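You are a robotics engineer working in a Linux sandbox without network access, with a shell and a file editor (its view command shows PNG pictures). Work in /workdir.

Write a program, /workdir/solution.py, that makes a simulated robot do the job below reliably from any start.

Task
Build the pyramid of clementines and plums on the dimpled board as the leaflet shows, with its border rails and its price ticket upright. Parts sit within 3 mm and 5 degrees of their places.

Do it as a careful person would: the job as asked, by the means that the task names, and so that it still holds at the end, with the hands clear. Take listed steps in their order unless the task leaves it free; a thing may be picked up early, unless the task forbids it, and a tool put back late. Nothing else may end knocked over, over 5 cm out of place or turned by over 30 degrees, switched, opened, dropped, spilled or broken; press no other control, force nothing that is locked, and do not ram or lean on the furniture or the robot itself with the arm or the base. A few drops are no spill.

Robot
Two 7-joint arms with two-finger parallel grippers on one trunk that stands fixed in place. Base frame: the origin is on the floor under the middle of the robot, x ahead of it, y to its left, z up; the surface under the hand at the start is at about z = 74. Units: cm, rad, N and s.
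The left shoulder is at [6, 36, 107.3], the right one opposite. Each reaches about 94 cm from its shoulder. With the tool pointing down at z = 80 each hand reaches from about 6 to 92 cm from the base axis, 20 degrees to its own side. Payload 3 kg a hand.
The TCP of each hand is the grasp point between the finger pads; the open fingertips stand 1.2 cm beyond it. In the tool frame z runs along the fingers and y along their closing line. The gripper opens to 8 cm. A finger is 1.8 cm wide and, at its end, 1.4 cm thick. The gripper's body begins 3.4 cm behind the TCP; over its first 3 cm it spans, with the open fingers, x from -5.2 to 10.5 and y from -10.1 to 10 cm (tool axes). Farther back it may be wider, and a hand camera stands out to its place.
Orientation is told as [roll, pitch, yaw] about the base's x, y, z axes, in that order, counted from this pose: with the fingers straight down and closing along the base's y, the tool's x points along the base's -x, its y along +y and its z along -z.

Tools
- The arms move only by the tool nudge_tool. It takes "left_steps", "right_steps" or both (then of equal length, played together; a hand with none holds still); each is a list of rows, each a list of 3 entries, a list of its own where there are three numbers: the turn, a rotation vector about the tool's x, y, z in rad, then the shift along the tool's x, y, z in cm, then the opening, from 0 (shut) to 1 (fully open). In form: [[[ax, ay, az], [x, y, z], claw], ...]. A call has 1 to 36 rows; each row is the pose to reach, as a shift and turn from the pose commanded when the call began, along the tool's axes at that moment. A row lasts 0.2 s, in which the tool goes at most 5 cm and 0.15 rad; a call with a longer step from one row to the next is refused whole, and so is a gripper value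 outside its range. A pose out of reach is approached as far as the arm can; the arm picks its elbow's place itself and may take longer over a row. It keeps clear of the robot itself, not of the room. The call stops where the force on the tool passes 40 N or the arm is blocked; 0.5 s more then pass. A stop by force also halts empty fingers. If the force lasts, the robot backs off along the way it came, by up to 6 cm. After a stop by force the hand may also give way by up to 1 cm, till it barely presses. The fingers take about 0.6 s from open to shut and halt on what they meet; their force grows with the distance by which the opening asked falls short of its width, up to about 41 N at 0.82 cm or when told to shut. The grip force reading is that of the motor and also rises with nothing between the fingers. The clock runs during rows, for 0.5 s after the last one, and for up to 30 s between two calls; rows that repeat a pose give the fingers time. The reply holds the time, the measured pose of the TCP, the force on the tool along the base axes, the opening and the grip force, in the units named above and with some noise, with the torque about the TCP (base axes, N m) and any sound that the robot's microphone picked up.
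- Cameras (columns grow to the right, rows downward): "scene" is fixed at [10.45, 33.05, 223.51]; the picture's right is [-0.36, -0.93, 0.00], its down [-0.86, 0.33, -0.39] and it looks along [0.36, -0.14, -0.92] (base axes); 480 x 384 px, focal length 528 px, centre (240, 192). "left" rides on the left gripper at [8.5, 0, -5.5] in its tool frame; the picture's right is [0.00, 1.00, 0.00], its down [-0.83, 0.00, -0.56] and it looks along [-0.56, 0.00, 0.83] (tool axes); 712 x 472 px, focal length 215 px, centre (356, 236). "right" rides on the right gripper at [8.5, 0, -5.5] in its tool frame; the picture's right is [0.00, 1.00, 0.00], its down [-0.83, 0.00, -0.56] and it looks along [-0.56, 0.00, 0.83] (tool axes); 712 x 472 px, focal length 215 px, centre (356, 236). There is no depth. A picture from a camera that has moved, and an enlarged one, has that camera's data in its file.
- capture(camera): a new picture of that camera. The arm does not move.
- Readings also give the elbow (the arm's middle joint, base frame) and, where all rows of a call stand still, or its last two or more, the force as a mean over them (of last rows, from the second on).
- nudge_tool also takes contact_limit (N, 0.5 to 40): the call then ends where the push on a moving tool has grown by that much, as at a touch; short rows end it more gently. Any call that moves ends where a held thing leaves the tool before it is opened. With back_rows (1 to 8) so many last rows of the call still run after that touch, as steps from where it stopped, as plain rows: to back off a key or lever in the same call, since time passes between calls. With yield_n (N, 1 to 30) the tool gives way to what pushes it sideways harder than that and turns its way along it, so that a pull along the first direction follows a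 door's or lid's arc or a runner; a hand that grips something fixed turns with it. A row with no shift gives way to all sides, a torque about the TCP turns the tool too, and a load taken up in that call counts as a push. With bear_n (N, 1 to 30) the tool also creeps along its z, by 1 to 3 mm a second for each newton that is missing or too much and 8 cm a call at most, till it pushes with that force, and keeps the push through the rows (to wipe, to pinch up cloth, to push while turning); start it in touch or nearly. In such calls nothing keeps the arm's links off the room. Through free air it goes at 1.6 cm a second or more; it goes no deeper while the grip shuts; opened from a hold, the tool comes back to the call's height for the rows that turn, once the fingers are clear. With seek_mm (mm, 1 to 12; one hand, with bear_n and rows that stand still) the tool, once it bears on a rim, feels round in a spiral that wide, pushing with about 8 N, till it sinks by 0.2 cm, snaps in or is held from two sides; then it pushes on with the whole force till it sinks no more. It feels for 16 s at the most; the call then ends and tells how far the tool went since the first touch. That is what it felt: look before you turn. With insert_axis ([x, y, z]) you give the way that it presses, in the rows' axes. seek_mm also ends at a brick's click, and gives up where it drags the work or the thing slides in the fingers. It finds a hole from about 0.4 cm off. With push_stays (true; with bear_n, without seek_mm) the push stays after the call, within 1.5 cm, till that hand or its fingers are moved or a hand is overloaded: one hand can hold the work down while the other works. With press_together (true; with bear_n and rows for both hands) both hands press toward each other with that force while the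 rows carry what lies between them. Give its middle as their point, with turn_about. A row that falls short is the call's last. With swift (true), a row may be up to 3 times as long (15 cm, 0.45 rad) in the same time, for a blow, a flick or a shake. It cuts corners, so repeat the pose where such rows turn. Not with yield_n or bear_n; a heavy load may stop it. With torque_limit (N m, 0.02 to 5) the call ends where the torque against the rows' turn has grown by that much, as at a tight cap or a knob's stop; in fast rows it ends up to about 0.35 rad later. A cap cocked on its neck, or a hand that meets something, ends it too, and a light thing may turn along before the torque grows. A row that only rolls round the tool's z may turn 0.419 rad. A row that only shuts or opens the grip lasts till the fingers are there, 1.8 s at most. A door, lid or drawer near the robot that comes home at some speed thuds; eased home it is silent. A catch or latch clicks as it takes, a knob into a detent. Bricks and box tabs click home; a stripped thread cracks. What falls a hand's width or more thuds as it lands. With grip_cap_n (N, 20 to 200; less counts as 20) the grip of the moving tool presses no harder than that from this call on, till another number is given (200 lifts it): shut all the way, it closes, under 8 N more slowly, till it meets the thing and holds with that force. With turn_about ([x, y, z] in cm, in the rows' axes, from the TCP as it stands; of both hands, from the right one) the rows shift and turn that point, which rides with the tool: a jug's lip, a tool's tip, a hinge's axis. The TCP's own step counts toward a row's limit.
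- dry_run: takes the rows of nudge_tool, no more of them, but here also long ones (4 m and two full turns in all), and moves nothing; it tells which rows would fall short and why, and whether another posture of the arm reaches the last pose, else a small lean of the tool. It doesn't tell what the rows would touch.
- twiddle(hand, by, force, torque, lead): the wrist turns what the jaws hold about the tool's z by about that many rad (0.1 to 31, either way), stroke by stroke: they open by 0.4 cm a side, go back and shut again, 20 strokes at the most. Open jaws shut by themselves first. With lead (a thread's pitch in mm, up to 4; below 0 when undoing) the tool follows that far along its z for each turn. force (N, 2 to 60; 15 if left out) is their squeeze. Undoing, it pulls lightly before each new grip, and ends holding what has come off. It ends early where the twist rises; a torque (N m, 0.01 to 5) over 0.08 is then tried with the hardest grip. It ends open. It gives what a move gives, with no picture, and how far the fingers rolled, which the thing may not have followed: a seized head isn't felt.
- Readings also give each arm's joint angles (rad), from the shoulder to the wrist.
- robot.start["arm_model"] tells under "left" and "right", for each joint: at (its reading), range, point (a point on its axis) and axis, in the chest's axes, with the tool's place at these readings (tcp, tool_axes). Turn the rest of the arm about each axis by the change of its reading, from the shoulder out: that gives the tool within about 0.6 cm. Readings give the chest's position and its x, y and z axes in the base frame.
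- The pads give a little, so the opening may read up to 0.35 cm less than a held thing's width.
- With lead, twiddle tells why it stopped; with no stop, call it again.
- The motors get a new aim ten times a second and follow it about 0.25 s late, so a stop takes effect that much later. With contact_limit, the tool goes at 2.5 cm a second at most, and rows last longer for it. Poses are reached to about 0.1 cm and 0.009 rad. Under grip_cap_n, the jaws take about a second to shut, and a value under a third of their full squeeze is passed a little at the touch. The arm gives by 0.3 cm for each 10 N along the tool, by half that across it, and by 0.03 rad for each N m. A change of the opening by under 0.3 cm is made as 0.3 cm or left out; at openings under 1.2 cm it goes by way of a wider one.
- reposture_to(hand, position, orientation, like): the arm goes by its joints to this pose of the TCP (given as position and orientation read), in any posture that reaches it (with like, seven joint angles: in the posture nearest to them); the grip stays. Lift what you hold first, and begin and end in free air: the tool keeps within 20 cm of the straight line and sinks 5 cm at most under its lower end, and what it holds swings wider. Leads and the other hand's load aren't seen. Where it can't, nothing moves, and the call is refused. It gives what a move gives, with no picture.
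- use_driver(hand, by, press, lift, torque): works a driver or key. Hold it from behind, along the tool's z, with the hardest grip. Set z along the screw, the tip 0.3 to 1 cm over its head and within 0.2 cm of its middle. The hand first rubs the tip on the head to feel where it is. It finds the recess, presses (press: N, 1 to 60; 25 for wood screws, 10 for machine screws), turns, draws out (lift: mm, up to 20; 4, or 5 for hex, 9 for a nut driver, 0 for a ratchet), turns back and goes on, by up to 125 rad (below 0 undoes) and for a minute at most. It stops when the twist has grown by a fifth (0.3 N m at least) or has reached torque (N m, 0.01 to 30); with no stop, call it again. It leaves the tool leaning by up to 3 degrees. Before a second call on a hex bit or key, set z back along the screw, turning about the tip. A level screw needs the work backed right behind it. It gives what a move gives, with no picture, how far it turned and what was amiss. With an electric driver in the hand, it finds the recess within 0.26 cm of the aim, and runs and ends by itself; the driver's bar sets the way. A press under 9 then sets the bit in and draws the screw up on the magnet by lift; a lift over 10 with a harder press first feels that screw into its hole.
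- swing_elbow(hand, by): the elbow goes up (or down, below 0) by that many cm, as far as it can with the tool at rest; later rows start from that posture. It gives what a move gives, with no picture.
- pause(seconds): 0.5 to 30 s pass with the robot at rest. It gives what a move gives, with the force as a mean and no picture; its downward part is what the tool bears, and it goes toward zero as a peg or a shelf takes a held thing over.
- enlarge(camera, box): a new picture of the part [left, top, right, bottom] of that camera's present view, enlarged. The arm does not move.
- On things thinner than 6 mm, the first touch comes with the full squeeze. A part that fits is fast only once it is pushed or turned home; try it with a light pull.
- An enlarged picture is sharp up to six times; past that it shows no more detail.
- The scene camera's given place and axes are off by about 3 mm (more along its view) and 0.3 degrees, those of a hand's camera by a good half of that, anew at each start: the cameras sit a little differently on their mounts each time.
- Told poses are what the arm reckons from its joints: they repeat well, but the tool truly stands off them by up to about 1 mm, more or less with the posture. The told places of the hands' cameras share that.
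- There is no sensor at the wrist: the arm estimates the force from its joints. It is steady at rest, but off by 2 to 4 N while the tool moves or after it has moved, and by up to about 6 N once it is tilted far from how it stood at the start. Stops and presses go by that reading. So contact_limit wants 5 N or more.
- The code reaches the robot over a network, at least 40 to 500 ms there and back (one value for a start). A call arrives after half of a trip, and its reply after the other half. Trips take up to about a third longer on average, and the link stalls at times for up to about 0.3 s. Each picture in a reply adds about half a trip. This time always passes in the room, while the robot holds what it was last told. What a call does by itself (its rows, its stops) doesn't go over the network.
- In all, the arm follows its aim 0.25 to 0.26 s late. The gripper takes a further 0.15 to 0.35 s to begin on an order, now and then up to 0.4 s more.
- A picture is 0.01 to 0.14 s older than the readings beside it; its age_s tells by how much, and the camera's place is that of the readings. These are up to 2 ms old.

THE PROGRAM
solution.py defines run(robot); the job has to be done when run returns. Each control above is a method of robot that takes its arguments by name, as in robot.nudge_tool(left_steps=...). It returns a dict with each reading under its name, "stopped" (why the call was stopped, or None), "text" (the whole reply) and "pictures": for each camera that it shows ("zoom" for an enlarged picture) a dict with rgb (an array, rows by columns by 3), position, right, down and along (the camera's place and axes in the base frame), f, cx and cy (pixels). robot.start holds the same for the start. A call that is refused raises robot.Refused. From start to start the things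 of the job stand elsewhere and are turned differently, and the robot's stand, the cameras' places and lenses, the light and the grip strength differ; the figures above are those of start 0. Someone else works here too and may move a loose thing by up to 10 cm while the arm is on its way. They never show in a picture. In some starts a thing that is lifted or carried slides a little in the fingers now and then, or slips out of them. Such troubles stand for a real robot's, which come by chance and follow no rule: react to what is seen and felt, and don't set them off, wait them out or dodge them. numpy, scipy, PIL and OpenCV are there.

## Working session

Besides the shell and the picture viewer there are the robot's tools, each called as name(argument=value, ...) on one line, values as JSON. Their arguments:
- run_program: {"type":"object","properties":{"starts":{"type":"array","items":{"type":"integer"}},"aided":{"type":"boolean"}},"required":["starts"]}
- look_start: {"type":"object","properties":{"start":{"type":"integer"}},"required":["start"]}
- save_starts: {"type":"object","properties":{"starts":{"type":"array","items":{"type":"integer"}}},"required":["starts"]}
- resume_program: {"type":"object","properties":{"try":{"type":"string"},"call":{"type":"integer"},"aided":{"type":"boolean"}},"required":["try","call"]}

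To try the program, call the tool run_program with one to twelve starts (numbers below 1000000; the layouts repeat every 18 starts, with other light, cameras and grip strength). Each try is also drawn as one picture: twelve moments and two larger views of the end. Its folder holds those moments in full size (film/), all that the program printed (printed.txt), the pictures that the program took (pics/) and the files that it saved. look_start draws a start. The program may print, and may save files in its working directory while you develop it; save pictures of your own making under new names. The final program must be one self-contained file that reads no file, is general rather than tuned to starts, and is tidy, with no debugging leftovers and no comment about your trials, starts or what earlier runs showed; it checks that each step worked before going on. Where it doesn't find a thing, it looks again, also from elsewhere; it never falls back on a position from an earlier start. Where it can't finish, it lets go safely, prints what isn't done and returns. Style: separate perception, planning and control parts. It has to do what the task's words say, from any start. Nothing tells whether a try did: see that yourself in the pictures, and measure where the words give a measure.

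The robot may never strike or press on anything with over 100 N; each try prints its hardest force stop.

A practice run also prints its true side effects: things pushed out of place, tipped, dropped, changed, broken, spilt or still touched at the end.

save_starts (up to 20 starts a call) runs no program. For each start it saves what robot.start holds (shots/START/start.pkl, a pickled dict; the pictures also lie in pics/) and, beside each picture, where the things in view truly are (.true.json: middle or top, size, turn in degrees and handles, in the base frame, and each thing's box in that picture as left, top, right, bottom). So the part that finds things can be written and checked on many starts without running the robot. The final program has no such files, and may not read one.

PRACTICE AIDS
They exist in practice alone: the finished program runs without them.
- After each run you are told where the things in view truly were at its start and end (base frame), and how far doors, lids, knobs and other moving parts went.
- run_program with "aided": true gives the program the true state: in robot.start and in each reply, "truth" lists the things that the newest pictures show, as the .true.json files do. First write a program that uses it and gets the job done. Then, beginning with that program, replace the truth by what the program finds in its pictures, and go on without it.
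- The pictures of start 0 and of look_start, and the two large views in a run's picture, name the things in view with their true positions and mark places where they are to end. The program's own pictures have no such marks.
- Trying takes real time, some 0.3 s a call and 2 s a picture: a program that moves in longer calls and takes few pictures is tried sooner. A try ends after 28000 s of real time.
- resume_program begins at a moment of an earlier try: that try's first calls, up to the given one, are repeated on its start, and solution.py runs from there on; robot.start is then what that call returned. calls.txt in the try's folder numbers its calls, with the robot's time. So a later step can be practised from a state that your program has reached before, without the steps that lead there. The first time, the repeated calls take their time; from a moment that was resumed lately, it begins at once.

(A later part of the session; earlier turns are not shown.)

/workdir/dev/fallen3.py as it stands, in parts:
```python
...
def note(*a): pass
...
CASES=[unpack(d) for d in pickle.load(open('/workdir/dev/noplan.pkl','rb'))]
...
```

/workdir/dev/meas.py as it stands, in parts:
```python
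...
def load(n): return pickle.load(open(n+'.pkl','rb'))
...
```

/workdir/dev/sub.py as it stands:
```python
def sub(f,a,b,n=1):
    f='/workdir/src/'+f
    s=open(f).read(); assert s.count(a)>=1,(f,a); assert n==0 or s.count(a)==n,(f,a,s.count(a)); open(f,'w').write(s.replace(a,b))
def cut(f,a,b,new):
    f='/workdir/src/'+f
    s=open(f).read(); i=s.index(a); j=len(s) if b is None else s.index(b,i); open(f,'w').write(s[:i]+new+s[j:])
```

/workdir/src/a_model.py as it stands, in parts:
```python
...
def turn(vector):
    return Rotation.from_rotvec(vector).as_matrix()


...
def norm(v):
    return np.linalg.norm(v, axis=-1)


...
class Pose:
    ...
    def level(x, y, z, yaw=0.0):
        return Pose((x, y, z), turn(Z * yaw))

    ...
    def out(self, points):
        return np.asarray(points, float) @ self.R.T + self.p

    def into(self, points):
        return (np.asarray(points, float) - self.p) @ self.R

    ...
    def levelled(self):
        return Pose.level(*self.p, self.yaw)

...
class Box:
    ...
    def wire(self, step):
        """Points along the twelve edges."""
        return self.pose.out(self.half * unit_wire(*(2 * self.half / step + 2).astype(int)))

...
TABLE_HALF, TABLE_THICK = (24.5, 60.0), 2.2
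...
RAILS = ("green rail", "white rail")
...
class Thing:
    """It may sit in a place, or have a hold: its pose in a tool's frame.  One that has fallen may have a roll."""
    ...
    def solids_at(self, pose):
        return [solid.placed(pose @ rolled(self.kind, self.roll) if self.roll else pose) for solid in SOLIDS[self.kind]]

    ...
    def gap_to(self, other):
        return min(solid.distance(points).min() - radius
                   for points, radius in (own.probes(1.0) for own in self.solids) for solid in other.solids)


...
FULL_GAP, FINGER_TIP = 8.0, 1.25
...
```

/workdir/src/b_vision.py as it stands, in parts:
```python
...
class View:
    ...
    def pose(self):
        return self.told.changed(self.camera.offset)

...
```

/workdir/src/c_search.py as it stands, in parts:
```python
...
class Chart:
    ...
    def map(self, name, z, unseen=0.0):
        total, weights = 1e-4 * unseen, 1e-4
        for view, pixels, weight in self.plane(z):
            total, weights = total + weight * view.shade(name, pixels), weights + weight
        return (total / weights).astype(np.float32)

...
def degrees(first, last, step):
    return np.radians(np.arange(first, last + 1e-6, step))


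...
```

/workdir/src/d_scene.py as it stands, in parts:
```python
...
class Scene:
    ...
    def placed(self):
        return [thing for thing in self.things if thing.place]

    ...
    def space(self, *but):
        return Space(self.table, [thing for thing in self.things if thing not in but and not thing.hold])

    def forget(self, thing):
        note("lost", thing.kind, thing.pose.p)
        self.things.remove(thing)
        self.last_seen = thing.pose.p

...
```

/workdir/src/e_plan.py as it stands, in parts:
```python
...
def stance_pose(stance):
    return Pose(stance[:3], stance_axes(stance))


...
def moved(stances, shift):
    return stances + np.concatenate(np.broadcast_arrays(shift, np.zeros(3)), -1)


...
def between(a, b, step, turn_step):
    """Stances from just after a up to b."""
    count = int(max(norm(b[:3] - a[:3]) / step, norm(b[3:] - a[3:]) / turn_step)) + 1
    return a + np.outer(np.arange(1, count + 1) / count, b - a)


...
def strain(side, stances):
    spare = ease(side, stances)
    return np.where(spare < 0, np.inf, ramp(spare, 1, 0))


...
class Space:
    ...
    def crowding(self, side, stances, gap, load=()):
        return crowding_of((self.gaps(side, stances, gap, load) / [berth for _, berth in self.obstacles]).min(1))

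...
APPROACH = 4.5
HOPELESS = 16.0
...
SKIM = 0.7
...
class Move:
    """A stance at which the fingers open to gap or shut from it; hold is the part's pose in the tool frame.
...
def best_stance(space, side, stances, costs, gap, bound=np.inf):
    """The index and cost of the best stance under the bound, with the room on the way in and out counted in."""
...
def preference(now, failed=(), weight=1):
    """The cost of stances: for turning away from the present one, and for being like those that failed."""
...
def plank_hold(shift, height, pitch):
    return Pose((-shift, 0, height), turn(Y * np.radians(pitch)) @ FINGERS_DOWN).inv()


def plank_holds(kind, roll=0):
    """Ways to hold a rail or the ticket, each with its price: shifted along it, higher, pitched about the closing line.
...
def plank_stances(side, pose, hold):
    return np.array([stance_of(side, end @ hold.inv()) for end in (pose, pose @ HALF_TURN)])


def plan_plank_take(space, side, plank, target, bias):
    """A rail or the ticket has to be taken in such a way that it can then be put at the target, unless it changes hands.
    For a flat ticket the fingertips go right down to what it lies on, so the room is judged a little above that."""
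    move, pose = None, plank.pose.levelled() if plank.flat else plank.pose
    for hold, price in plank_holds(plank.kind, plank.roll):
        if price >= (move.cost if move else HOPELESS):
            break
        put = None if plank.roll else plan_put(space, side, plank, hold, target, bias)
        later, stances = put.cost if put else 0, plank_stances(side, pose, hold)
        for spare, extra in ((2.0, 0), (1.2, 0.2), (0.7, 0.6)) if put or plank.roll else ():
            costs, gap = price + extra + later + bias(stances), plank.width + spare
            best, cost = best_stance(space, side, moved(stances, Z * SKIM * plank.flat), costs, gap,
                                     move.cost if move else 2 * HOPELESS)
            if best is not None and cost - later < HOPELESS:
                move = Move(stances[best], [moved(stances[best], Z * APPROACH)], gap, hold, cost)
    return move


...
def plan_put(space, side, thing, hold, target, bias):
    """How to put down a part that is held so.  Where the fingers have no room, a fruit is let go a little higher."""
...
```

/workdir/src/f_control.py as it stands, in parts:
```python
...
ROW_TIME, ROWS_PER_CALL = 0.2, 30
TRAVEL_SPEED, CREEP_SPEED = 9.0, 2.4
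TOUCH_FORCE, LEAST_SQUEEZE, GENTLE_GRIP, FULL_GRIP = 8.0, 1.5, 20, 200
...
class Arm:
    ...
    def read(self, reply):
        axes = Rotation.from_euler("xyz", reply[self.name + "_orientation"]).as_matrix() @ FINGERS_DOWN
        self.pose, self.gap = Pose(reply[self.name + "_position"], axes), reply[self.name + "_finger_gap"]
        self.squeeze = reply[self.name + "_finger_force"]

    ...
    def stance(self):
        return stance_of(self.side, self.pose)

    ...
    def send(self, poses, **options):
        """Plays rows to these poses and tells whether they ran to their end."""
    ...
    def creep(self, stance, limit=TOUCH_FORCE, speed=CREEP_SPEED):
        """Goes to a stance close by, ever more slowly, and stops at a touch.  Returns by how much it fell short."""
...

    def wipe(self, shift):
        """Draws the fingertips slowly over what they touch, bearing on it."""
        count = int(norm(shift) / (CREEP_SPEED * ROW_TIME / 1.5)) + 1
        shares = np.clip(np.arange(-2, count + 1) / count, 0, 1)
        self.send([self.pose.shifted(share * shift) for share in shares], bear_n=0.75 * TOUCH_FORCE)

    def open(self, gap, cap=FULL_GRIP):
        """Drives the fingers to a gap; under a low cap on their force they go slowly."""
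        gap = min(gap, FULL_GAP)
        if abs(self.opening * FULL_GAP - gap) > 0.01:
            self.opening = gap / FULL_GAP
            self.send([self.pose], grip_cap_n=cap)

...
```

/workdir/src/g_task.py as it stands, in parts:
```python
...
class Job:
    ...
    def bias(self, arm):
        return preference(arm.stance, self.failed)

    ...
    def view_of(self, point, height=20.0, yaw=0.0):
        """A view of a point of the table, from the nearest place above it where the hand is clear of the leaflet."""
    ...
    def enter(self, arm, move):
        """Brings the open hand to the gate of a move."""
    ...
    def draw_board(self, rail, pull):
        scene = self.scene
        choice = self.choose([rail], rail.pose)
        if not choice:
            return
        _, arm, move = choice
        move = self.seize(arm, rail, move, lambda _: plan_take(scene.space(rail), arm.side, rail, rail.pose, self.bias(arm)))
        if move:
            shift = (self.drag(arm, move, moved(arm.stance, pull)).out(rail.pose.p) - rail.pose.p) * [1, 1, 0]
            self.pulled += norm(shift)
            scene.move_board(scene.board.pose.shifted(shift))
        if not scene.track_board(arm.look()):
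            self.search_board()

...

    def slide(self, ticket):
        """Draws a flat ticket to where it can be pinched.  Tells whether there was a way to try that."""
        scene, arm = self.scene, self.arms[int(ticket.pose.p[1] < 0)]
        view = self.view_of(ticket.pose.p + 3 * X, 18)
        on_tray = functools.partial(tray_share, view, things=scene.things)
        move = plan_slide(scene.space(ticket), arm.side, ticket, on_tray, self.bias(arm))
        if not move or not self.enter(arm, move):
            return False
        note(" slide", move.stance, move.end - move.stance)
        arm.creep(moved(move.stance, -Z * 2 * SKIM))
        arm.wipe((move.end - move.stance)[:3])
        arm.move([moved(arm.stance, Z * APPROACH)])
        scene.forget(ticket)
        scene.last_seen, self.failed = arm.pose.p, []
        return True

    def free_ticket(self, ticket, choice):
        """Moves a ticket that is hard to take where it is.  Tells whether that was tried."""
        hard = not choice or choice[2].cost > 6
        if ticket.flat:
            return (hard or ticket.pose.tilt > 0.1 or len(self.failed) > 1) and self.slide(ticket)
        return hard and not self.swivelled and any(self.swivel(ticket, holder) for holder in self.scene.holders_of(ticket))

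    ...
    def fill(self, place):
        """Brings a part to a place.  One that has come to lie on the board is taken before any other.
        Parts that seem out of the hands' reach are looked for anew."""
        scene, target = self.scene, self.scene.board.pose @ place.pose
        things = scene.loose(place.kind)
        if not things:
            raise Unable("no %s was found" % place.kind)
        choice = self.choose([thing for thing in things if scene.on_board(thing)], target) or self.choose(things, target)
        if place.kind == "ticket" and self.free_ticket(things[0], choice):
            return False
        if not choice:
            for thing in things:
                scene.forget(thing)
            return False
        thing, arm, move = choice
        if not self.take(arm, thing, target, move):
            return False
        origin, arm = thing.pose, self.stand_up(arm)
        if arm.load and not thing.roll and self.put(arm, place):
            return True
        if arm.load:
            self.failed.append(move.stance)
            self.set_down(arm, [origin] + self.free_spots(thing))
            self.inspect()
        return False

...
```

```bash
cd /workdir && grep -n "def tray_share" -A14 src/c_search.py; grep -n "def patch" -A6 src/*.py; grep -n "def degrees" -A4 src/*.py; grep -n "def find_rails" -A48 src/c_search.py; cat dev/sub.py dev/final.py; cat dev/fallen.py
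```

```text
304:def tray_share(view, points, things):
305-    """The share of those points in sight that lie on one of the trays that the fruit came on."""
306-    points = points * [1, 1, 0] + Z * (TABLE_Z + TRAY_TOP)
307-    points = points[view.sees(points, solids_of(things))]
308-    return float(view.shade("tray", view.project(points)[None]).mean()) if len(points) else 0.5
src/c_search.py:65:def patch(x, y, step=0.25):
src/c_search.py-66-    spans = [np.linspace(a, b, int((b - a) / step) + 1) for a, b in (x, y)]
src/c_search.py-67-    return np.stack(np.meshgrid(*spans), -1).reshape(-1, 2)
src/c_search.py-68-
src/c_search.py-69-
src/c_search.py-70-def frame(x, y, inner, outer, step=0.25):
src/c_search.py-71-    """The points between two distances outside a rectangle (inside it, where they are below 0)."""
src/c_search.py:86:def degrees(first, last, step):
src/c_search.py-87-    return np.radians(np.arange(first, last + 1e-6, step))
src/c_search.py-88-
src/c_search.py-89-
src/c_search.py-90-def find_table(views):
194:def find_rails(kind, count, views, table, others, fallen):
195-    """Up to count rails of a kind, besides those among the others.  A fallen one may have rolled over or lie on something."""
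196-    chart = table_chart(views, table, solids=[s for other in others if other.kind == "leaflet" for s in other.solids])
197-    found = []
198-    for level, rolls in itertools.product((0, 1.3, 2.6, 4.6), ((0, 2), (1, 3))) if fallen else [(0, (0,))]:
199-        foot, top, side = TABLE_Z + level, height_of(kind, rolls[0]), height_of(kind, rolls[0] + 1) / 2
200-        length, holes = (RAIL_HALF, top) if kind == "white rail" and not rolls[0] else (RAIL_BODY, top / 2)
201-        bar = [(patch(both(length - 0.2), both(side - 0.2)), 1), (frame(both(RAIL_HALF), both(side), 0.4, 1.0), -0.6)]
202-        layers = [(chart.map(kind, foot + top), bar),
203-                  (chart.pits(foot + holes, HOLE_R * 1.1), [(np.array([[-PEG_AT, 0], [PEG_AT, 0]]), 0.3 * (not rolls[0]))])]
204-        for score, pose in chart.match(layers, degrees(0, 178, 2), foot, count + 4, 2.5):
205-            if score > 0.55 and all(rail.solids[0].distance(pose.p + Z) > 0.3 for rail in others + found if rail.kind == kind):
206-                found += filter(None, [fit_rail(kind, pose, rolls, views, others + found)])
207-            if len(found) == count:
208-                return found
209-    return found
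210-
211-
212-def face_of(part, eye):
213-    """Points that show a part's colour to an eye."""
214-    if part.kind in RAILS:
215-        return part.pose.out(np.insert(patch(both(RAIL_BODY - 0.5), both(0.5), 0.5), 2, RAIL_TOP, axis=1))
216-    if part.kind == "ticket":
217-        return part.pose.out([(x, 0, z) for x in np.linspace(*both(TICKET_HALF[0] - 0.5), 18) for z in BLANK_LINES[2:]])
218-    rim, to_eye = edges_from(part, eye)[::3, 0], unit(eye - part.pose.p)
219-    return part.pose.p + FRUIT_R * np.concatenate([unit(rim * share + to_eye * (1 - share) * 2) for share in (0.3, 0.5, 0.7)])
220-
221-
222-def colour_share(part, views, others):
223-    """How much of the part's visible face has its colour; near views count most.  1 if next to none is visible."""
224-    total = weight = 1e-12
225-    for view in views:
226-        face, nearness = face_of(part, view.pose.p), norm(view.pose.p - part.pose.p) ** -4
227-        face = face[view.sees(face, solids_of(others, part))]
228-        if len(face) > 5:
229-            total += view.shade(part.kind, view.project(face)[None]).sum() * nearness
230-            weight += len(face) * nearness
231-    return total / weight
232-
233-
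234-def find_fruits(kind, count, views, table, others, fallen):
235-    """Up to count fruits of a kind, besides those among the others.  A fallen one may lie on something."""
236-    chart = table_chart(views, table, 0.4, [s for other in others if other.kind == "leaflet" for s in other.solids])
237-    guesses = []
238-    for height in (2.8, 4.8, 7.2) if fallen else (2.8,):
239-        layers = [(chart.map(kind, TABLE_Z + height), [(disc(2.5), 1), (ring(3.4), -0.25)])]
240-        guesses += chart.match(layers, [0.0], TABLE_Z + height, 20, 3.0)
241-    found = []
242-    for score, pose in sorted(guesses, key=lambda guess: -guess[0]):
def sub(f,a,b,n=1):
    f='/workdir/src/'+f
    s=open(f).read(); assert s.count(a)>=1,(f,a); assert n==0 or s.count(a)==n,(f,a,s.count(a)); open(f,'w').write(s.replace(a,b))
def cut(f,a,b,new):
    f='/workdir/src/'+f
    s=open(f).read(); i=s.index(a); j=len(s) if b is None else s.index(b,i); open(f,'w').write(s[:i]+new+s[j:])
"""src/ without the development hooks -> solution.py"""
import glob,re,ast,sys,collections
src=''.join(open(f).read() for f in sorted(glob.glob('/workdir/src/*.py')))
out=[]
for l in src.split('\n'):
    s=l.strip()
    if re.match(r'(if .*: )?note\(',s) or s.startswith(('trace(self','checkpoint(')): continue
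    if s in ('known = len(self.things)','change = self.board.pose.inv() @ pose','change = (view.tool @ thing.hold).inv() @ thing.pose'): continue
    out.append(l)
src='\n'.join(out)
a='        if not restore(job):\n            job.survey()\n'; assert a in src
src=src.replace(a,'        job.survey()\n')
assert not re.search(r'\b(note|show|restore|checkpoint)\(',src)
tree=ast.parse(src)
loads=collections.Counter([n.id for n in ast.walk(tree) if isinstance(n,ast.Name) and isinstance(n.ctx,ast.Load)]+[n.attr for n in ast.walk(tree) if isinstance(n,ast.Attribute) and isinstance(n.ctx,ast.Load)])
defs=[n.name for n in ast.walk(tree) if isinstance(n,(ast.FunctionDef,ast.ClassDef))]
defs+=[n.id for t in tree.body if isinstance(t,ast.Assign) for n in ast.walk(t) if isinstance(n,ast.Name) and isinstance(n.ctx,ast.Store)]
defs+=[n.attr for n in ast.walk(tree) if isinstance(n,ast.Attribute) and isinstance(n.ctx,ast.Store)]
defs+=[(a.asname or a.name) for t in tree.body if isinstance(t,(ast.Import,ast.ImportFrom)) for a in t.names]
print('unused:',sorted({d for d in defs if not loads[d] and not d.startswith('__')}))
import builtins
glob_names=set(defs)|set(dir(builtins))
for f in ast.walk(tree):
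    if isinstance(f,ast.FunctionDef):
        st={n.id for n in ast.walk(f) if isinstance(n,ast.Name) and isinstance(n.ctx,ast.Store)}|{n.arg for n in ast.walk(f) if isinstance(n,ast.arg)}
        ld={n.id for n in ast.walk(f) if isinstance(n,ast.Name) and isinstance(n.ctx,ast.Load)}
        u=st-ld-{'_','self'}
        if u: print('unused local',f.name,u)
for top in tree.body:
    for f in ([top] if isinstance(top,ast.FunctionDef) else top.body if isinstance(top,ast.ClassDef) else []):
        if isinstance(f,ast.FunctionDef):
            st={n.id for n in ast.walk(f) if isinstance(n,ast.Name) and isinstance(n.ctx,ast.Store)}|{n.arg for n in ast.walk(f) if isinstance(n,ast.arg)}|{n.name for n in ast.walk(f) if isinstance(n,(ast.FunctionDef,ast.ExceptHandler))}
            u={n.id for n in ast.walk(f) if isinstance(n,ast.Name) and isinstance(n.ctx,ast.Load)}-st-glob_names
            if u: print('UNDEFINED',f.name,u)
L=src.split('\n'); print(len(L),'lines; over 130:',[(i+1,len(l)) for i,l in enumerate(L) if len(l)>130])
compile(src,'s','exec'); open('/workdir/solution.py','w').write(src)
exec(open('/workdir/dev/load.py').read())
import sys,multiprocessing as mp
def note(*a): pass
def cases(run,count=60):
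    rng=np.random.default_rng(abs(hash(run[-2:]))%1000 if 0 else int(run.split('start')[1]))
    files=sorted(glob.glob(run+'/state_*.pkl'))[:6]
    n=0
    for _ in range(count*20):
        f=files[rng.integers(len(files))]
        s,_=state(f); d=pickle.load(open(f,'rb')); vac=[Pose(*v) for v in d['vac']]
        step=next((st for st in STEPS[:2] if s.empty(st)),None)
        if step is None: continue
        place=min(s.empty(step),key=lambda p:s.board.pose.out(p.pose.p)[0]); target=s.board.pose@place.pose
        rails=s.loose(place.kind)
        if not rails: continue
        r=min(rails,key=lambda t:norm(t.pose.p-target.p)); s.things.remove(r); vac.append(r.pose)
        u=rng.uniform(0,1)**2; p=r.pose.p+u*(target.p-r.pose.p)+rng.normal(0,3,3)
        yaw=r.pose.yaw+u*wrap(target.yaw-r.pose.yaw,np.pi)+rng.normal(0,0.25)
        t=Thing(r.kind,Pose.level(p[0],p[1],TABLE_Z,yaw),int(rng.choice([0,1,3,2],p=[.3,.3,.3,.1])))
        if min(t.gap_to(o) for o in s.things)<0.05 or (np.abs(s.table.pose.into(t.pose.p)[:2])>np.array(TABLE_HALF)-2).any(): continue
        s.things.append(t); n+=1
        yield s,t,target,vac
        if n==count: return
def job(run):
    out=[]
    for s,t,target,vac in cases(run):
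        ms=[plan_take(s.space(t),side,t,target,preference(np.array([50,30*side,95,0,0,0.]))) for side in (-1,1)]
        out.append((t.roll,min([m.cost for m in ms if m] or [99]),*t.pose.p[:2],np.degrees(t.pose.yaw),min(t.gap_to(o) for o in s.things if o is not t)))
    return out
RUNS=sorted(glob.glob('/workdir/runs/034_*'))+sorted(glob.glob('/workdir/runs/048_*'))[1:]
if __name__=='__main__':
    R=mp.Pool(4).map(job,RUNS)
    for run,o in zip(RUNS,R): o=np.array(o); print(run[-8:],len(o),'none',(o[:,1]==99).sum(),end='; ')
    A=np.concatenate(R); print()
    for name,m in (('upright',A[:,0]==0),('rolled',A[:,0]>0)):
        a=A[m]; print(name,len(a),'none',(a[:,1]==99).mean(),'>8',(a[:,1]>8).mean(),'none with gap>1.5',((a[:,1]==99)&(a[:,5]>1.5)).mean())
    print(A[A[:,1]==99][:25])
```

```bash
cd /workdir && cat > /tmp/ed.py <<'EOF'
exec(open('/workdir/dev/sub.py').read())
sub('e_plan.py','def plan_plank_take(space, side, plank, target, bias):','def plan_plank_take(space, side, plank, target, bias, dearest=HOPELESS):')
sub('e_plan.py','''        if price >= (move.cost if move else HOPELESS):
            break
        put =''','''        if price >= min(move.cost if move else np.inf, dearest):
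            break
        put =''')
s=open('/workdir/src/e_plan.py').read()
s+='''

def plan_sweep(space, side, rail, target, on_tray, bias):
    """A rail that cannot be taken where it lies is drawn and turned, under the tips of the open fingers, to a pose close by
    where it can.  The space is that without it."""
    start, outline = rail.pose.levelled(), np.concatenate([solid.wire(1.0) for solid in rail.solids_at(Pose())])
    stances = plank_stances(side, start @ Pose.level(0, 0, 0, np.pi / 2), plank_hold(0, rail.height + FINGER_TIP, 0))

    def after(change):
        return Pose.level(*(start.p + change[:3]), start.yaw + change[3])

    def room(points):
        to_edge = (TABLE_HALF - np.abs(space.table.pose.into(points)[:, :2])).min()
        return np.array([solid.distance(points).min() for solid, _ in space.obstacles[1:]] + [to_edge])

    def free(change):
        way = [after(share * change).out(outline) for share in np.linspace(0, 1, 7)]
        squeeze = np.minimum(room(way[0]), 0.5) - room(np.concatenate(way))
        return squeeze.max() < 0.15 and max(map(on_tray, way)) < on_tray(way[0]) + 0.04

    def effort(change):
        return 0.2 * norm(change[:3]) + 1.5 * abs(change[3])

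    changes = [np.array([*turn(Z * way) @ X * distance, angle, 0, 0]) for way in degrees(0, 330, 30)
               for distance in (1.5, 3.5, 6, 9) for angle in degrees(-60, 60, 20)]
    move, bound = None, HOPELESS / 2
    for change in sorted(changes, key=effort):
        if effort(change) >= bound:
            break
        take = free(change) and plan_plank_take(space, side, Thing(rail.kind, after(change), rail.roll), target, bias, 0.7)
        if take:
            costs = effort(change) + take.cost + bias(stances) + strain(side, stances + change)
            best, cost = best_stance(space, side, stances, costs + space.crowding(side, stances + change, FULL_GAP), FULL_GAP, bound)
            if best is not None:
                move = Move(stances[best], [moved(stances[best], Z * APPROACH)], FULL_GAP, None, cost, stances[best] + change)
                bound = cost
    return move
'''
open('/workdir/src/e_plan.py','w').write(s)
EOF
python3 /tmp/ed.py && cat > dev/sweep1.py <<'EOF'
exec(open('/workdir/dev/fallen3.py').read().split("if __name__")[0])
import time,multiprocessing as mp
def one(k):
    s,t,target,vac=CASES[k]
    side=-1 if t.pose.p[1]<0 else 1
    t0=time.time()
    m=plan_sweep(s.space(t),side,t,target,lambda p:0.0,preference(np.array([50,30*side,95,0,0,0.])))
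    near=sorted((o for o in s.things if o is not t),key=t.gap_to)[:2]
    return '%d %s%d %s %d %s -> %s %.0fs'%(k,t.kind[0],t.roll,t.pose.p[:2].round(),np.degrees(t.pose.yaw),[(x.kind[:5],round(float(t.gap_to(x)),1)) for x in near], m and ((m.end-m.stance)[:2].round(1).tolist(),round(np.degrees((m.end-m.stance)[3])),round(float(m.cost),1)),time.time()-t0)
for l in mp.Pool(2).imap(one,range(len(CASES))): print(l,flush=True)
EOF
time python3 dev/sweep1.py
```

```text
0 g0 [ 49. -22.] 93 [('white', 0.5), ('white', 5.5)] -> ([-3.5, 0.0], 0, 2.2) 5s
1 g3 [ 44. -17.] 96 [('green', 0.5), ('board', 3.3)] -> ([0.0, 3.5], 20, 3.2) 2s
2 w3 [ 56. -10.] 141 [('board', 0.4), ('white', 1.2)] -> ([-0.8, -1.3], 0, 2.2) 6s
3 g0 [ 50. -18.] 88 [('white', 0.8), ('board', 4.1)] -> None 2s
4 g3 [ 49. -19.] 88 [('white', 0.9), ('board', 4.9)] -> ([-3.5, 0.0], 0, 2.2) 3s
5 w3 [ 54. -22.] 94 [('white', 0.3), ('board', 8.0)] -> ([-3.5, 0.0], 0, 2.5) 4s
6 g0 [ 50. -17.] 84 [('white', 0.4), ('board', 3.4)] -> None 2s
7 g0 [ 47. -15.] 78 [('board', 1.4), ('white', 2.0)] -> None 2s
8 w3 [ 57. -10.] 141 [('board', 0.6), ('white', 1.4)] -> ([-0.8, -1.3], 0, 2.1) 6s
9 g0 [68.  3.] 86 [('leafl', 0.2), ('plum', 0.2)] -> None 1s
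10 g0 [ 42. -19.] 101 [('board', 5.4), ('white', 5.4)] -> None 3s
11 g0 [ 44. -15.] 94 [('board', 0.7), ('green', 1.5)] -> None 2s
12 g0 [ 41. -18.] 102 [('board', 4.3), ('green', 6.5)] -> None 2s
13 g0 [ 48. -22.] 100 [('white', 1.5), ('board', 2.6)] -> None 2s
14 g0 [ 43. -20.] 83 [('board', 0.9), ('green', 1.8)] -> None 2s
15 g0 [ 41. -25.] 78 [('plum', 4.0), ('board', 6.0)] -> None 2s
16 g0 [ 43. -28.] 112 [('plum', 3.7), ('white', 4.6)] -> None 2s
17 g0 [ 40. -23.] 92 [('board', 3.5), ('green', 5.8)] -> None 2s
18 g0 [ 44. -25.] 129 [('white', 0.6), ('white', 4.5)] -> None 3s
19 g1 [ 48. -16.] 97 [('white', 0.8), ('board', 4.7)] -> ([-3.0, -1.8], 0, 2.4) 4s
20 g0 [ 50. -19.] 93 [('white', 0.6), ('plum', 6.3)] -> None 4s
21 g0 [ 49. -15.] 87 [('white', 0.3), ('board', 3.7)] -> None 4s
22 g3 [ 48. -14.] 91 [('white', 1.3), ('board', 3.3)] -> ([-1.5, 0.0], 0, 1.8) 3s
23 g0 [ 49. -13.] 88 [('white', 0.6), ('board', 1.8)] -> None 3s
24 w2 [ 60. -10.] 71 [('board', 1.6), ('plum', 1.9)] -> ([-1.5, 0.0], -20, 1.4) 2s
25 g1 [ 42. -20.] 91 [('green', 1.2), ('white', 8.0)] -> ([-1.5, 0.0], 0, 1.8) 2s
26 w1 [ 58. -19.] 109 [('plum', 0.2), ('white', 0.8)] -> ([0.0, -6.0], 0, 4.6) 3s
27 g3 [ 49. -18.] 93 [('white', 0.3), ('white', 4.9)] -> ([-3.5, 0.0], 0, 2.2) 3s
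28 w1 [51. -1.] 8 [('board', 0.4), ('green', 1.7)] -> ([3.0, -1.8], 0, 2.4) 6s
29 g0 [34.  4.] 91 [('board', 0.3), ('green', 6.1)] -> ([-1.8, -3.0], 0, 1.8) 2s
30 g0 [ 39. -32.] 94 [('white', 0.3), ('white', 5.6)] -> ([-3.0, 1.8], 0, 5.9) 5s
31 w0 [ 45. -32.] 86 [('white', 1.0), ('plum', 6.5)] -> ([-3.5, 0.0], 0, 1.6) 3s
32 w0 [53. -1.] 92 [('board', 1.9), ('green', 2.5)] -> None 5s
33 w3 [ 49. -28.] 99 [('plum', 0.7), ('plum', 3.2)] -> ([-1.8, 3.0], 0, 2.7) 6s
34 w3 [ 49. -30.] 108 [('plum', 0.8), ('plum', 5.4)] -> ([-3.5, 0.0], 0, 2.4) 7s
35 w1 [ 65. -15.] 89 [('white', 0.1), ('plum', 3.8)] -> ([-3.5, 0.0], 0, 3.1) 4s
36 g3 [ 58. -10.] 70 [('white', 0.5), ('green', 0.7)] -> ([-0.8, -1.3], 20, 3.9) 2s
37 g0 [ 39. -14.] 92 [('white', 0.7), ('board', 1.3)] -> None 1s
38 g2 [64. 12.] 86 [('board', 0.2), ('leafl', 3.5)] -> None 2s
39 g0 [ 40. -17.] 88 [('white', 0.9), ('board', 3.7)] -> ([-1.8, 3.0], 0, 2.0) 2s
40 w3 [50. -5.] -1 [('board', 1.1), ('green', 1.7)] -> ([3.0, -1.8], 0, 2.2) 3s
41 g0 [ 38. -15.] 105 [('white', 0.2), ('board', 5.1)] -> None 1s
42 w0 [ 64. -21.] 86 [('white', 1.2), ('board', 4.4)] -> ([-1.5, 0.0], 0, 1.3) 3s
43 g1 [ 57. -21.] 90 [('white', 1.9), ('board', 4.4)] -> ([-1.5, 0.0], 0, 1.8) 4s
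44 g3 [ 58. -22.] 89 [('white', 1.0), ('board', 5.7)] -> ([-3.5, 0.0], 0, 2.2) 3s
45 g1 [ 54. -19.] 90 [('green', 0.8), ('board', 3.1)] -> ([-3.5, 0.0], 0, 2.2) 2s
46 g1 [ 58. -19.] 84 [('white', 0.3), ('board', 2.4)] -> ([-1.5, 0.0], 0, 2.2) 3s
47 g2 [ 54. -31.] 94 [('white', 0.8), ('board', 4.0)] -> ([-3.0, 1.8], 0, 1.3) 2s
48 g3 [ 55. -33.] 94 [('white', 0.2), ('white', 4.8)] -> ([-3.5, 0.0], 0, 2.6) 4s
49 g3 [ 58. -21.] 90 [('white', 1.4), ('white', 5.4)] -> ([-1.5, 0.0], 0, 2.0) 4s
50 w2 [ 63. -18.] 88 [('white', 1.0), ('board', 4.0)] -> ([-3.0, -1.8], 0, 1.1) 1s
51 g0 [ 59. -16.] 91 [('white', 1.3), ('board', 2.0)] -> ([-1.5, 0.0], 0, 2.2) 4s
52 g3 [ 59. -18.] 88 [('white', 0.6), ('green', 3.6)] -> ([-3.0, -1.8], 20, 3.0) 3s
53 w3 [ 62. -22.] 89 [('white', 1.4), ('plum', 7.7)] -> ([-1.5, 0.0], 0, 2.0) 4s
54 g3 [ 55. -22.] 98 [('green', 1.2), ('white', 3.4)] -> ([1.3, -0.8], 0, 3.0) 3s
55 g3 [ 58. -19.] 78 [('white', 0.5), ('green', 0.8)] -> ([0.0, 3.5], 0, 3.2) 3s
56 g0 [ 56. -22.] 102 [('white', 2.8), ('white', 6.7)] -> None 2s
57 w3 [67. -7.] 167 [('board', 0.9), ('leafl', 1.8)] -> ([-0.8, -1.3], 0, 2.2) 3s
58 w1 [ 66. -22.] 84 [('plum', 4.6), ('plum', 5.2)] -> ([-3.0, -1.8], 0, 2.4) 11s
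59 g1 [ 55. -22.] 99 [('green', 1.0), ('white', 3.7)] -> ([1.3, -0.8], 0, 3.1) 3s
60 g0 [ 38. -14.] 80 [('board', 0.6), ('white', 2.4)] -> None 1s
61 g0 [ 40. -17.] 80 [('white', 0.1), ('board', 3.6)] -> None 1s
62 g0 [ 49. -15.] 73 [('white', 0.1), ('white', 1.0)] -> None 1s
63 g1 [ 59. -23.] 88 [('white', 0.5), ('white', 5.9)] -> ([-3.0, -1.8], 0, 2.2) 3s
64 g1 [ 54. -18.] 94 [('green', 0.5), ('board', 2.4)] -> ([-3.0, -1.8], 0, 2.4) 3s
65 w3 [57. -8.] 176 [('white', 0.2), ('board', 1.1)] -> ([1.8, -3.0], 20, 2.9) 1s
66 g0 [ 59. -20.] 87 [('white', 0.6), ('board', 4.0)] -> ([-3.0, 1.8], 0, 2.2) 5s
67 g1 [ 54. -21.] 82 [('green', 0.2), ('white', 4.1)] -> ([-1.5, 0.0], 0, 2.1) 3s
68 w0 [59. -5.] -10 [('board', 0.6), ('green', 1.2)] -> ([-0.8, -1.3], 0, 1.4) 3s
69 w2 [60. -5.] -8 [('board', 1.0), ('green', 1.6)] -> ([0.0, -1.5], 0, 1.1) 1s
70 g0 [ 69. -34.] 88 [('white', 1.4), ('board', 3.6)] -> None 2s
71 g0 [ 61. -34.] 114 [('white', 1.0), ('board', 4.7)] -> None 3s
72 g0 [ 67. -32.] 70 [('white', 0.4), ('board', 2.4)] -> None 2s
73 g1 [ 48. -17.] 83 [('white', 0.9), ('green', 1.0)] -> None 1s
74 g1 [ 47. -17.] 95 [('green', 1.3), ('white', 1.6)] -> ([0.0, -9.0], 0, 3.5) 1s
real	1m54.173s
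user	3m44.474s
sys	0m0.129s
```

```bash
cd /workdir && diff -r src bak/src_058 | head -70; cat > /tmp/q.py <<'EOF'
exec(open('/workdir/dev/fallen3.py').read().split("if __name__")[0])
for k in (3,6,7,10,12,16,20,32,37,56,60,70,71,38,73,9):
    s,t,target,vac=CASES[k]
    sp=s.space(t); b=lambda side: preference(np.array([50,30*side,95,0,0,0.]))
    out=[]
    for side in (-1,1):
        puts=[(round(price,1),round(float(p.cost),1),int(np.degrees(p.stance[3]))) for hold,price in plank_holds(t.kind) for p in [plan_put(sp,side,Thing(t.kind,t.pose),hold,target,b(side))] if p]
        out.append((len(puts),sorted(puts,key=lambda x:x[0]+x[1])[:2]))
    print(k,t.kind[0],t.roll,t.pose.p[:2].round(),int(np.degrees(t.pose.yaw)),'target',target.p[:2].round(),int(np.degrees(target.yaw)),'leaflet x',s.leaflet.pose.p[:2].round(),'placed',len(s.placed()),out)
EOF
python3 /tmp/q.py
```

```text
diff -r src/e_plan.py bak/src_058/e_plan.py
333c333
< def plan_plank_take(space, side, plank, target, bias, dearest=HOPELESS):
---
> def plan_plank_take(space, side, plank, target, bias):
338c338
<         if price >= min(move.cost if move else np.inf, dearest):
---
>         if price >= (move.cost if move else HOPELESS):
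466,502d465
< 
< 
< def plan_sweep(space, side, rail, target, on_tray, bias):
<     """A rail that cannot be taken where it lies is drawn and turned, under the tips of the open fingers, to a pose close by
<     where it can.  The space is that without it."""
<     start, outline = rail.pose.levelled(), np.concatenate([solid.wire(1.0) for solid in rail.solids_at(Pose())])
<     stances = plank_stances(side, start @ Pose.level(0, 0, 0, np.pi / 2), plank_hold(0, rail.height + FINGER_TIP, 0))
< 
<     def after(change):
<         return Pose.level(*(start.p + change[:3]), start.yaw + change[3])
< 
<     def room(points):
<         to_edge = (TABLE_HALF - np.abs(space.table.pose.into(points)[:, :2])).min()
<         return np.array([solid.distance(points).min() for solid, _ in space.obstacles[1:]] + [to_edge])
< 
<     def free(change):
<         way = [after(share * change).out(outline) for share in np.linspace(0, 1, 7)]
<         squeeze = np.minimum(room(way[0]), 0.5) - room(np.concatenate(way))
<         return squeeze.max() < 0.15 and max(map(on_tray, way)) < on_tray(way[0]) + 0.04
< 
<     def effort(change):
<         return 0.2 * norm(change[:3]) + 1.5 * abs(change[3])
< 
<     changes = [np.array([*turn(Z * way) @ X * distance, angle, 0, 0]) for way in degrees(0, 330, 30)
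<                for distance in (1.5, 3.5, 6, 9) for angle in degrees(-60, 60, 20)]
<     move, bound = None, HOPELESS / 2
<     for change in sorted(changes, key=effort):
<         if effort(change) >= bound:
<             break
<         take = free(change) and plan_plank_take(space, side, Thing(rail.kind, after(change), rail.roll), target, bias, 0.7)
<         if take:
<             costs = effort(change) + take.cost + bias(stances) + strain(side, stances + change)
<             best, cost = best_stance(space, side, stances, costs + space.crowding(side, stances + change, FULL_GAP), FULL_GAP, bound)
<             if best is not None:
<                 move = Move(stances[best], [moved(stances[best], Z * APPROACH)], FULL_GAP, None, cost, stances[best] + change)
<                 bound = cost
<     return move
3 g 0 [ 50. -18.] 88 target [64.  7.] -94 leaflet x [69. 11.] placed 1 [(0, []), (0, [])]
6 g 0 [ 50. -17.] 84 target [64.  7.] -94 leaflet x [69. 11.] placed 1 [(0, []), (0, [])]
7 g 0 [ 47. -15.] 78 target [64.  7.] -94 leaflet x [69. 11.] placed 1 [(0, []), (0, [])]
10 g 0 [ 42. -19.] 101 target [64.  8.] -89 leaflet x [69.  6.] placed 1 [(0, []), (0, [])]
12 g 0 [ 41. -18.] 102 target [64.  8.] -89 leaflet x [69.  6.] placed 1 [(0, []), (0, [])]
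16 g 0 [ 43. -28.] 112 target [65.  2.] -92 leaflet x [69.  1.] placed 1 [(0, []), (0, [])]
20 g 0 [ 50. -19.] 93 target [62. 10.] -92 leaflet x [69. 11.] placed 1 [(9, [(0.9, 7.7, 87), (1.9, 6.8, 87)]), (17, [(1.8, 4.2, -92), (2.8, 4.0, -92)])]
32 w 0 [53. -1.] 92 target [49. -0.] -87 leaflet x [59.  1.] placed 3 [(59, [(0.0, 0.4, 92), (0.3, 0.4, 92)]), (59, [(0.0, 0.4, -87), (0.3, 0.4, -87)])]
37 g 0 [ 39. -14.] 92 target [64.  8.] -92 leaflet x [69. 11.] placed 1 [(0, []), (0, [])]
56 g 0 [ 56. -22.] 102 target [73.  8.] -92 leaflet x [79.  6.] placed 1 [(0, []), (0, [])]
60 g 0 [ 38. -14.] 80 target [64.  8.] -92 leaflet x [69. 11.] placed 1 [(0, []), (0, [])]
70 g 0 [ 69. -34.] 88 target [80. -9.] -91 leaflet x [84. -4.] placed 1 [(0, []), (0, [])]
71 g 0 [ 61. -34.] 114 target [80. -9.] -91 leaflet x [84. -4.] placed 1 [(0, []), (0, [])]
38 g 2 [64. 12.] 86 target [61.  8.] -91 leaflet x [69. 11.] placed 1 [(55, [(0.0, 0.6, 88), (0.3, 0.5, 88)]), (59, [(0.0, 0.7, -91), (0.3, 0.5, -91)])]
73 g 1 [ 48. -17.] 83 target [44.  8.] -74 leaflet x [70. 11.] placed 0 [(40, [(0.3, 0.9, 105), (0.6, 0.9, 105)]), (40, [(0.3, 0.8, -74), (0.6, 0.8, -74)])]
9 g 0 [68.  3.] 86 target [64.  7.] -94 leaflet x [69. 11.] placed 1 [(0, []), (0, [])]
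```

```bash
cd /workdir && cat > /tmp/ed.py <<'EOF'
exec(open('/workdir/dev/sub.py').read())
sub('e_plan.py','move, bound = None, HOPELESS / 2','move, bound = None, HOPELESS')
sub('e_plan.py','''        take = free(change) and plan_plank_take(space, side, Thing(rail.kind, after(change), rail.roll), target, bias, 0.7)
        if take:
            costs = effort(change) + take.cost + bias(stances) + strain(side, stances + change)
            best, cost = best_stance(space, side, stances, costs + space.crowding(side, stances + change, FULL_GAP), FULL_GAP, bound)
            if best is not None:
                move = Move(stances[best], [moved(stances[best], Z * APPROACH)], FULL_GAP, None, cost, stances[best] + change)
                bound = cost
    return move
''','''        take = free(change) and plan_plank_take(space, side, Thing(rail.kind, after(change), rail.roll), target, bias, 1.0)
        if take:
            ends = stances + change
            costs = effort(change) + take.cost + bias(stances) + strain(side, ends) + space.crowding(side, ends, FULL_GAP)
            best, bound = best_stance(space, side, stances, costs, FULL_GAP, bound)
            if best is not None:
                move = Move(stances[best], [moved(stances[best], Z * APPROACH)], FULL_GAP, None, bound, ends[best])
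    return move
''')
cut('f_control.py','    def wipe(self, shift):','    def open(self, gap','''    def wipe(self, change):
        """Slowly changes the stance by so much, while the fingertips bear on what they touch."""
        count = len(between(0 * change, change, CREEP_SPEED * ROW_TIME / 1.5, 0.04))
        rows = self.stance + np.outer(np.clip(np.arange(-2, count + 1) / count, 0, 1), change)
        self.send([stance_pose(row) for row in rows], bear_n=0.75 * TOUCH_FORCE)

''')
cut('g_task.py','    def slide(self, ticket):','    def free_ticket(','''    def slide(self, plank, target):
        """Draws a flat ticket or a rail to where it can be taken.  Tells whether there was a way to try that."""
        scene, arm = self.scene, self.arms[int(plank.pose.p[1] < 0)]
        view = self.view_of(plank.pose.p + 3 * X, 18)
        on_tray = functools.partial(tray_share, view, things=scene.things)
        plan = plan_slide if plank.flat else functools.partial(plan_sweep, target=target)
        move = plan(scene.space(plank), arm.side, plank, on_tray, self.bias(arm))
        if not move or not self.enter(arm, move):
            return False
        note(" slide", move.stance, move.end - move.stance)
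        if arm.creep(moved(move.stance, -Z * 2 * SKIM)) > 0.2:
            arm.wipe(move.end - move.stance)
        arm.move([moved(arm.stance, Z * APPROACH)])
        scene.forget(plank)
        scene.last_seen, self.failed = arm.pose.p, []
        return True

''')
sub('e_plan.py','def plan_sweep(space, side, rail, target, on_tray, bias):','def plan_sweep(space, side, rail, on_tray, bias, target):')
sub('g_task.py','def free_ticket(self, ticket, choice):','def free_ticket(self, ticket, target, choice):')
sub('g_task.py','and self.slide(ticket)','and self.slide(ticket, target)')
sub('g_task.py','self.free_ticket(things[0], choice)','self.free_ticket(things[0], target, choice)')
sub('g_task.py','''        Parts that seem out of the hands' reach are looked for anew."""''','''        Parts that seem out of the hands' reach are looked for anew; a rail that still does so is moved."""''')
sub('g_task.py','''        if not choice:
            for thing in things:
                scene.forget(thing)
            return False
''','''        if not choice:
            if not (place.kind in RAILS and self.setbacks > 1 and any(self.slide(rail, target) for rail in things)):
                for thing in things:
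                    scene.forget(thing)
            return False
''')
EOF
python3 /tmp/ed.py && sed -n 108,135p runs/058_start336/calls.txt | cut -c1-110; python3 dev/build.py runs/059_start336/state_092.pkl; python3 - <<'EOF'
import pickle
d=pickle.load(open('/workdir/runs/059_start336/state_092.pkl','rb'))
print([(k,p.round(1).tolist(),pl) for k,p,R,pl in d['things'] if 'rail' in k or k=='board'],d['pulled'])
EOF
```

```text
108 259.9 s nudge_tool
109 260.2 s capture
110 264.2 s nudge_tool
111 265.7 s nudge_tool
112 267.5 s nudge_tool
113 269.8 s pause
114 272.6 s pause
115 277.3 s nudge_tool
116 279.2 s nudge_tool
117 279.5 s capture
118 299.6 s nudge_tool
119 300.0 s capture
120 305.5 s nudge_tool
121 305.8 s capture
122 310.8 s nudge_tool
123 311.1 s capture
124 316.0 s nudge_tool
125 316.3 s capture
126 321.4 s nudge_tool
127 321.8 s capture
128 326.8 s nudge_tool
129 327.1 s capture
130 346.8 s nudge_tool
131 347.1 s capture
132 352.6 s nudge_tool
133 352.9 s capture
134 358.0 s nudge_tool
135 358.3 s capture
[('board', [51.2, 10.4, 73.9], None), ('green rail', [41.8, 10.8, 76.1], 0), ('green rail', [60.6, 10.1, 76.1], 1), ('white rail', [50.8, 1.0, 76.1], 3), ('white rail', [58.0, -38.1, 74.0], None)] 1.7912799590524284
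```

resume_program(try="058_start336", call=117)

```text
start 336: the program ran to its end; ended at 1423 s after 377 calls; force stops 0; side effects: none; picture: runs/060_start336/film.png
truly, at the start (base frame, cm): dimpled display board middle [51.6, 10.5, 76.7], turned -92.0 degrees; green border rail middle [39.0, -14.9, 75.4], turned -100.0 degrees; green border rail middle [47.0, -16.2, 75.4], turned -91.0 degrees; white border rail middle [52.0, -17.0, 75.4], turned -86.0 degrees; white border rail middle [57.8, -37.9, 75.4], turned -96.0 degrees; clementine middle [62.1, 63.2, 76.4], turned -109.0 degrees; clementine middle [43.1, 57.1, 76.4], turned -80.0 degrees; clementine middle [77.1, 46.8, 76.4], turned -151.0 degrees; clementine middle [40.7, 32.6, 76.4], turned -83.0 degrees; clementine middle [51.6, 61.7, 76.4], turned -68.0 degrees; clementine middle [39.4, 42.2, 76.4], turned 101.0 degrees; clementine middle [54.3, 36.9, 77.1], turned 56.0 degrees; clementine middle [54.3, 30.1, 77.1], turned -74.0 degrees; clementine middle [77.5, 57.1, 76.4], turned -159.0 degrees; clementine middle [61.1, 43.7, 77.1], turned -90.0 degrees; plum middle [58.7, -12.2, 76.4], turned 11.0 degrees
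truly, at the end (base frame, cm): dimpled display board middle [49.9, 10.6, 76.7], turned -93.0 degrees; green border rail middle [41.8, 11.0, 77.6], turned -93.0 degrees; green border rail middle [60.6, 10.2, 77.6], turned -93.0 degrees; white border rail middle [51.6, 20.0, 77.6], turned -3.0 degrees; white border rail middle [52.2, -17.0, 75.4], turned 94.0 degrees; clementine middle [51.1, 10.6, 84.1], turned -172.0 degrees; clementine middle [45.8, 16.5, 78.3], turned -81.0 degrees; clementine middle [51.2, 10.5, 78.3], turned 178.0 degrees; clementine middle [50.9, 4.9, 78.3], turned -146.0 degrees; clementine middle [57.0, 15.9, 78.3], turned -73.0 degrees; clementine middle [45.2, 5.2, 78.3], turned 69.0 degrees; clementine middle [51.5, 16.2, 78.3], turned 52.0 degrees; clementine middle [45.6, 10.8, 78.3], turned -46.0 degrees; clementine middle [56.5, 4.7, 78.3], turned -114.0 degrees; clementine middle [56.8, 10.3, 78.3], turned -34.0 degrees; plum middle [48.1, 7.8, 81.3], turned 11.0 degrees
[95 286] lost white rail [ 58.07 -38.04  74.  ]
[95 286] lost white rail [ 53.98 -37.3   74.  ]
[105 335] lost white rail [ 54.01 -37.27  74.  ]
Not finished: the white rail could not be put in its place.  Still to be placed: white rail.
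SUMMARY 469 calls 1423 s
```

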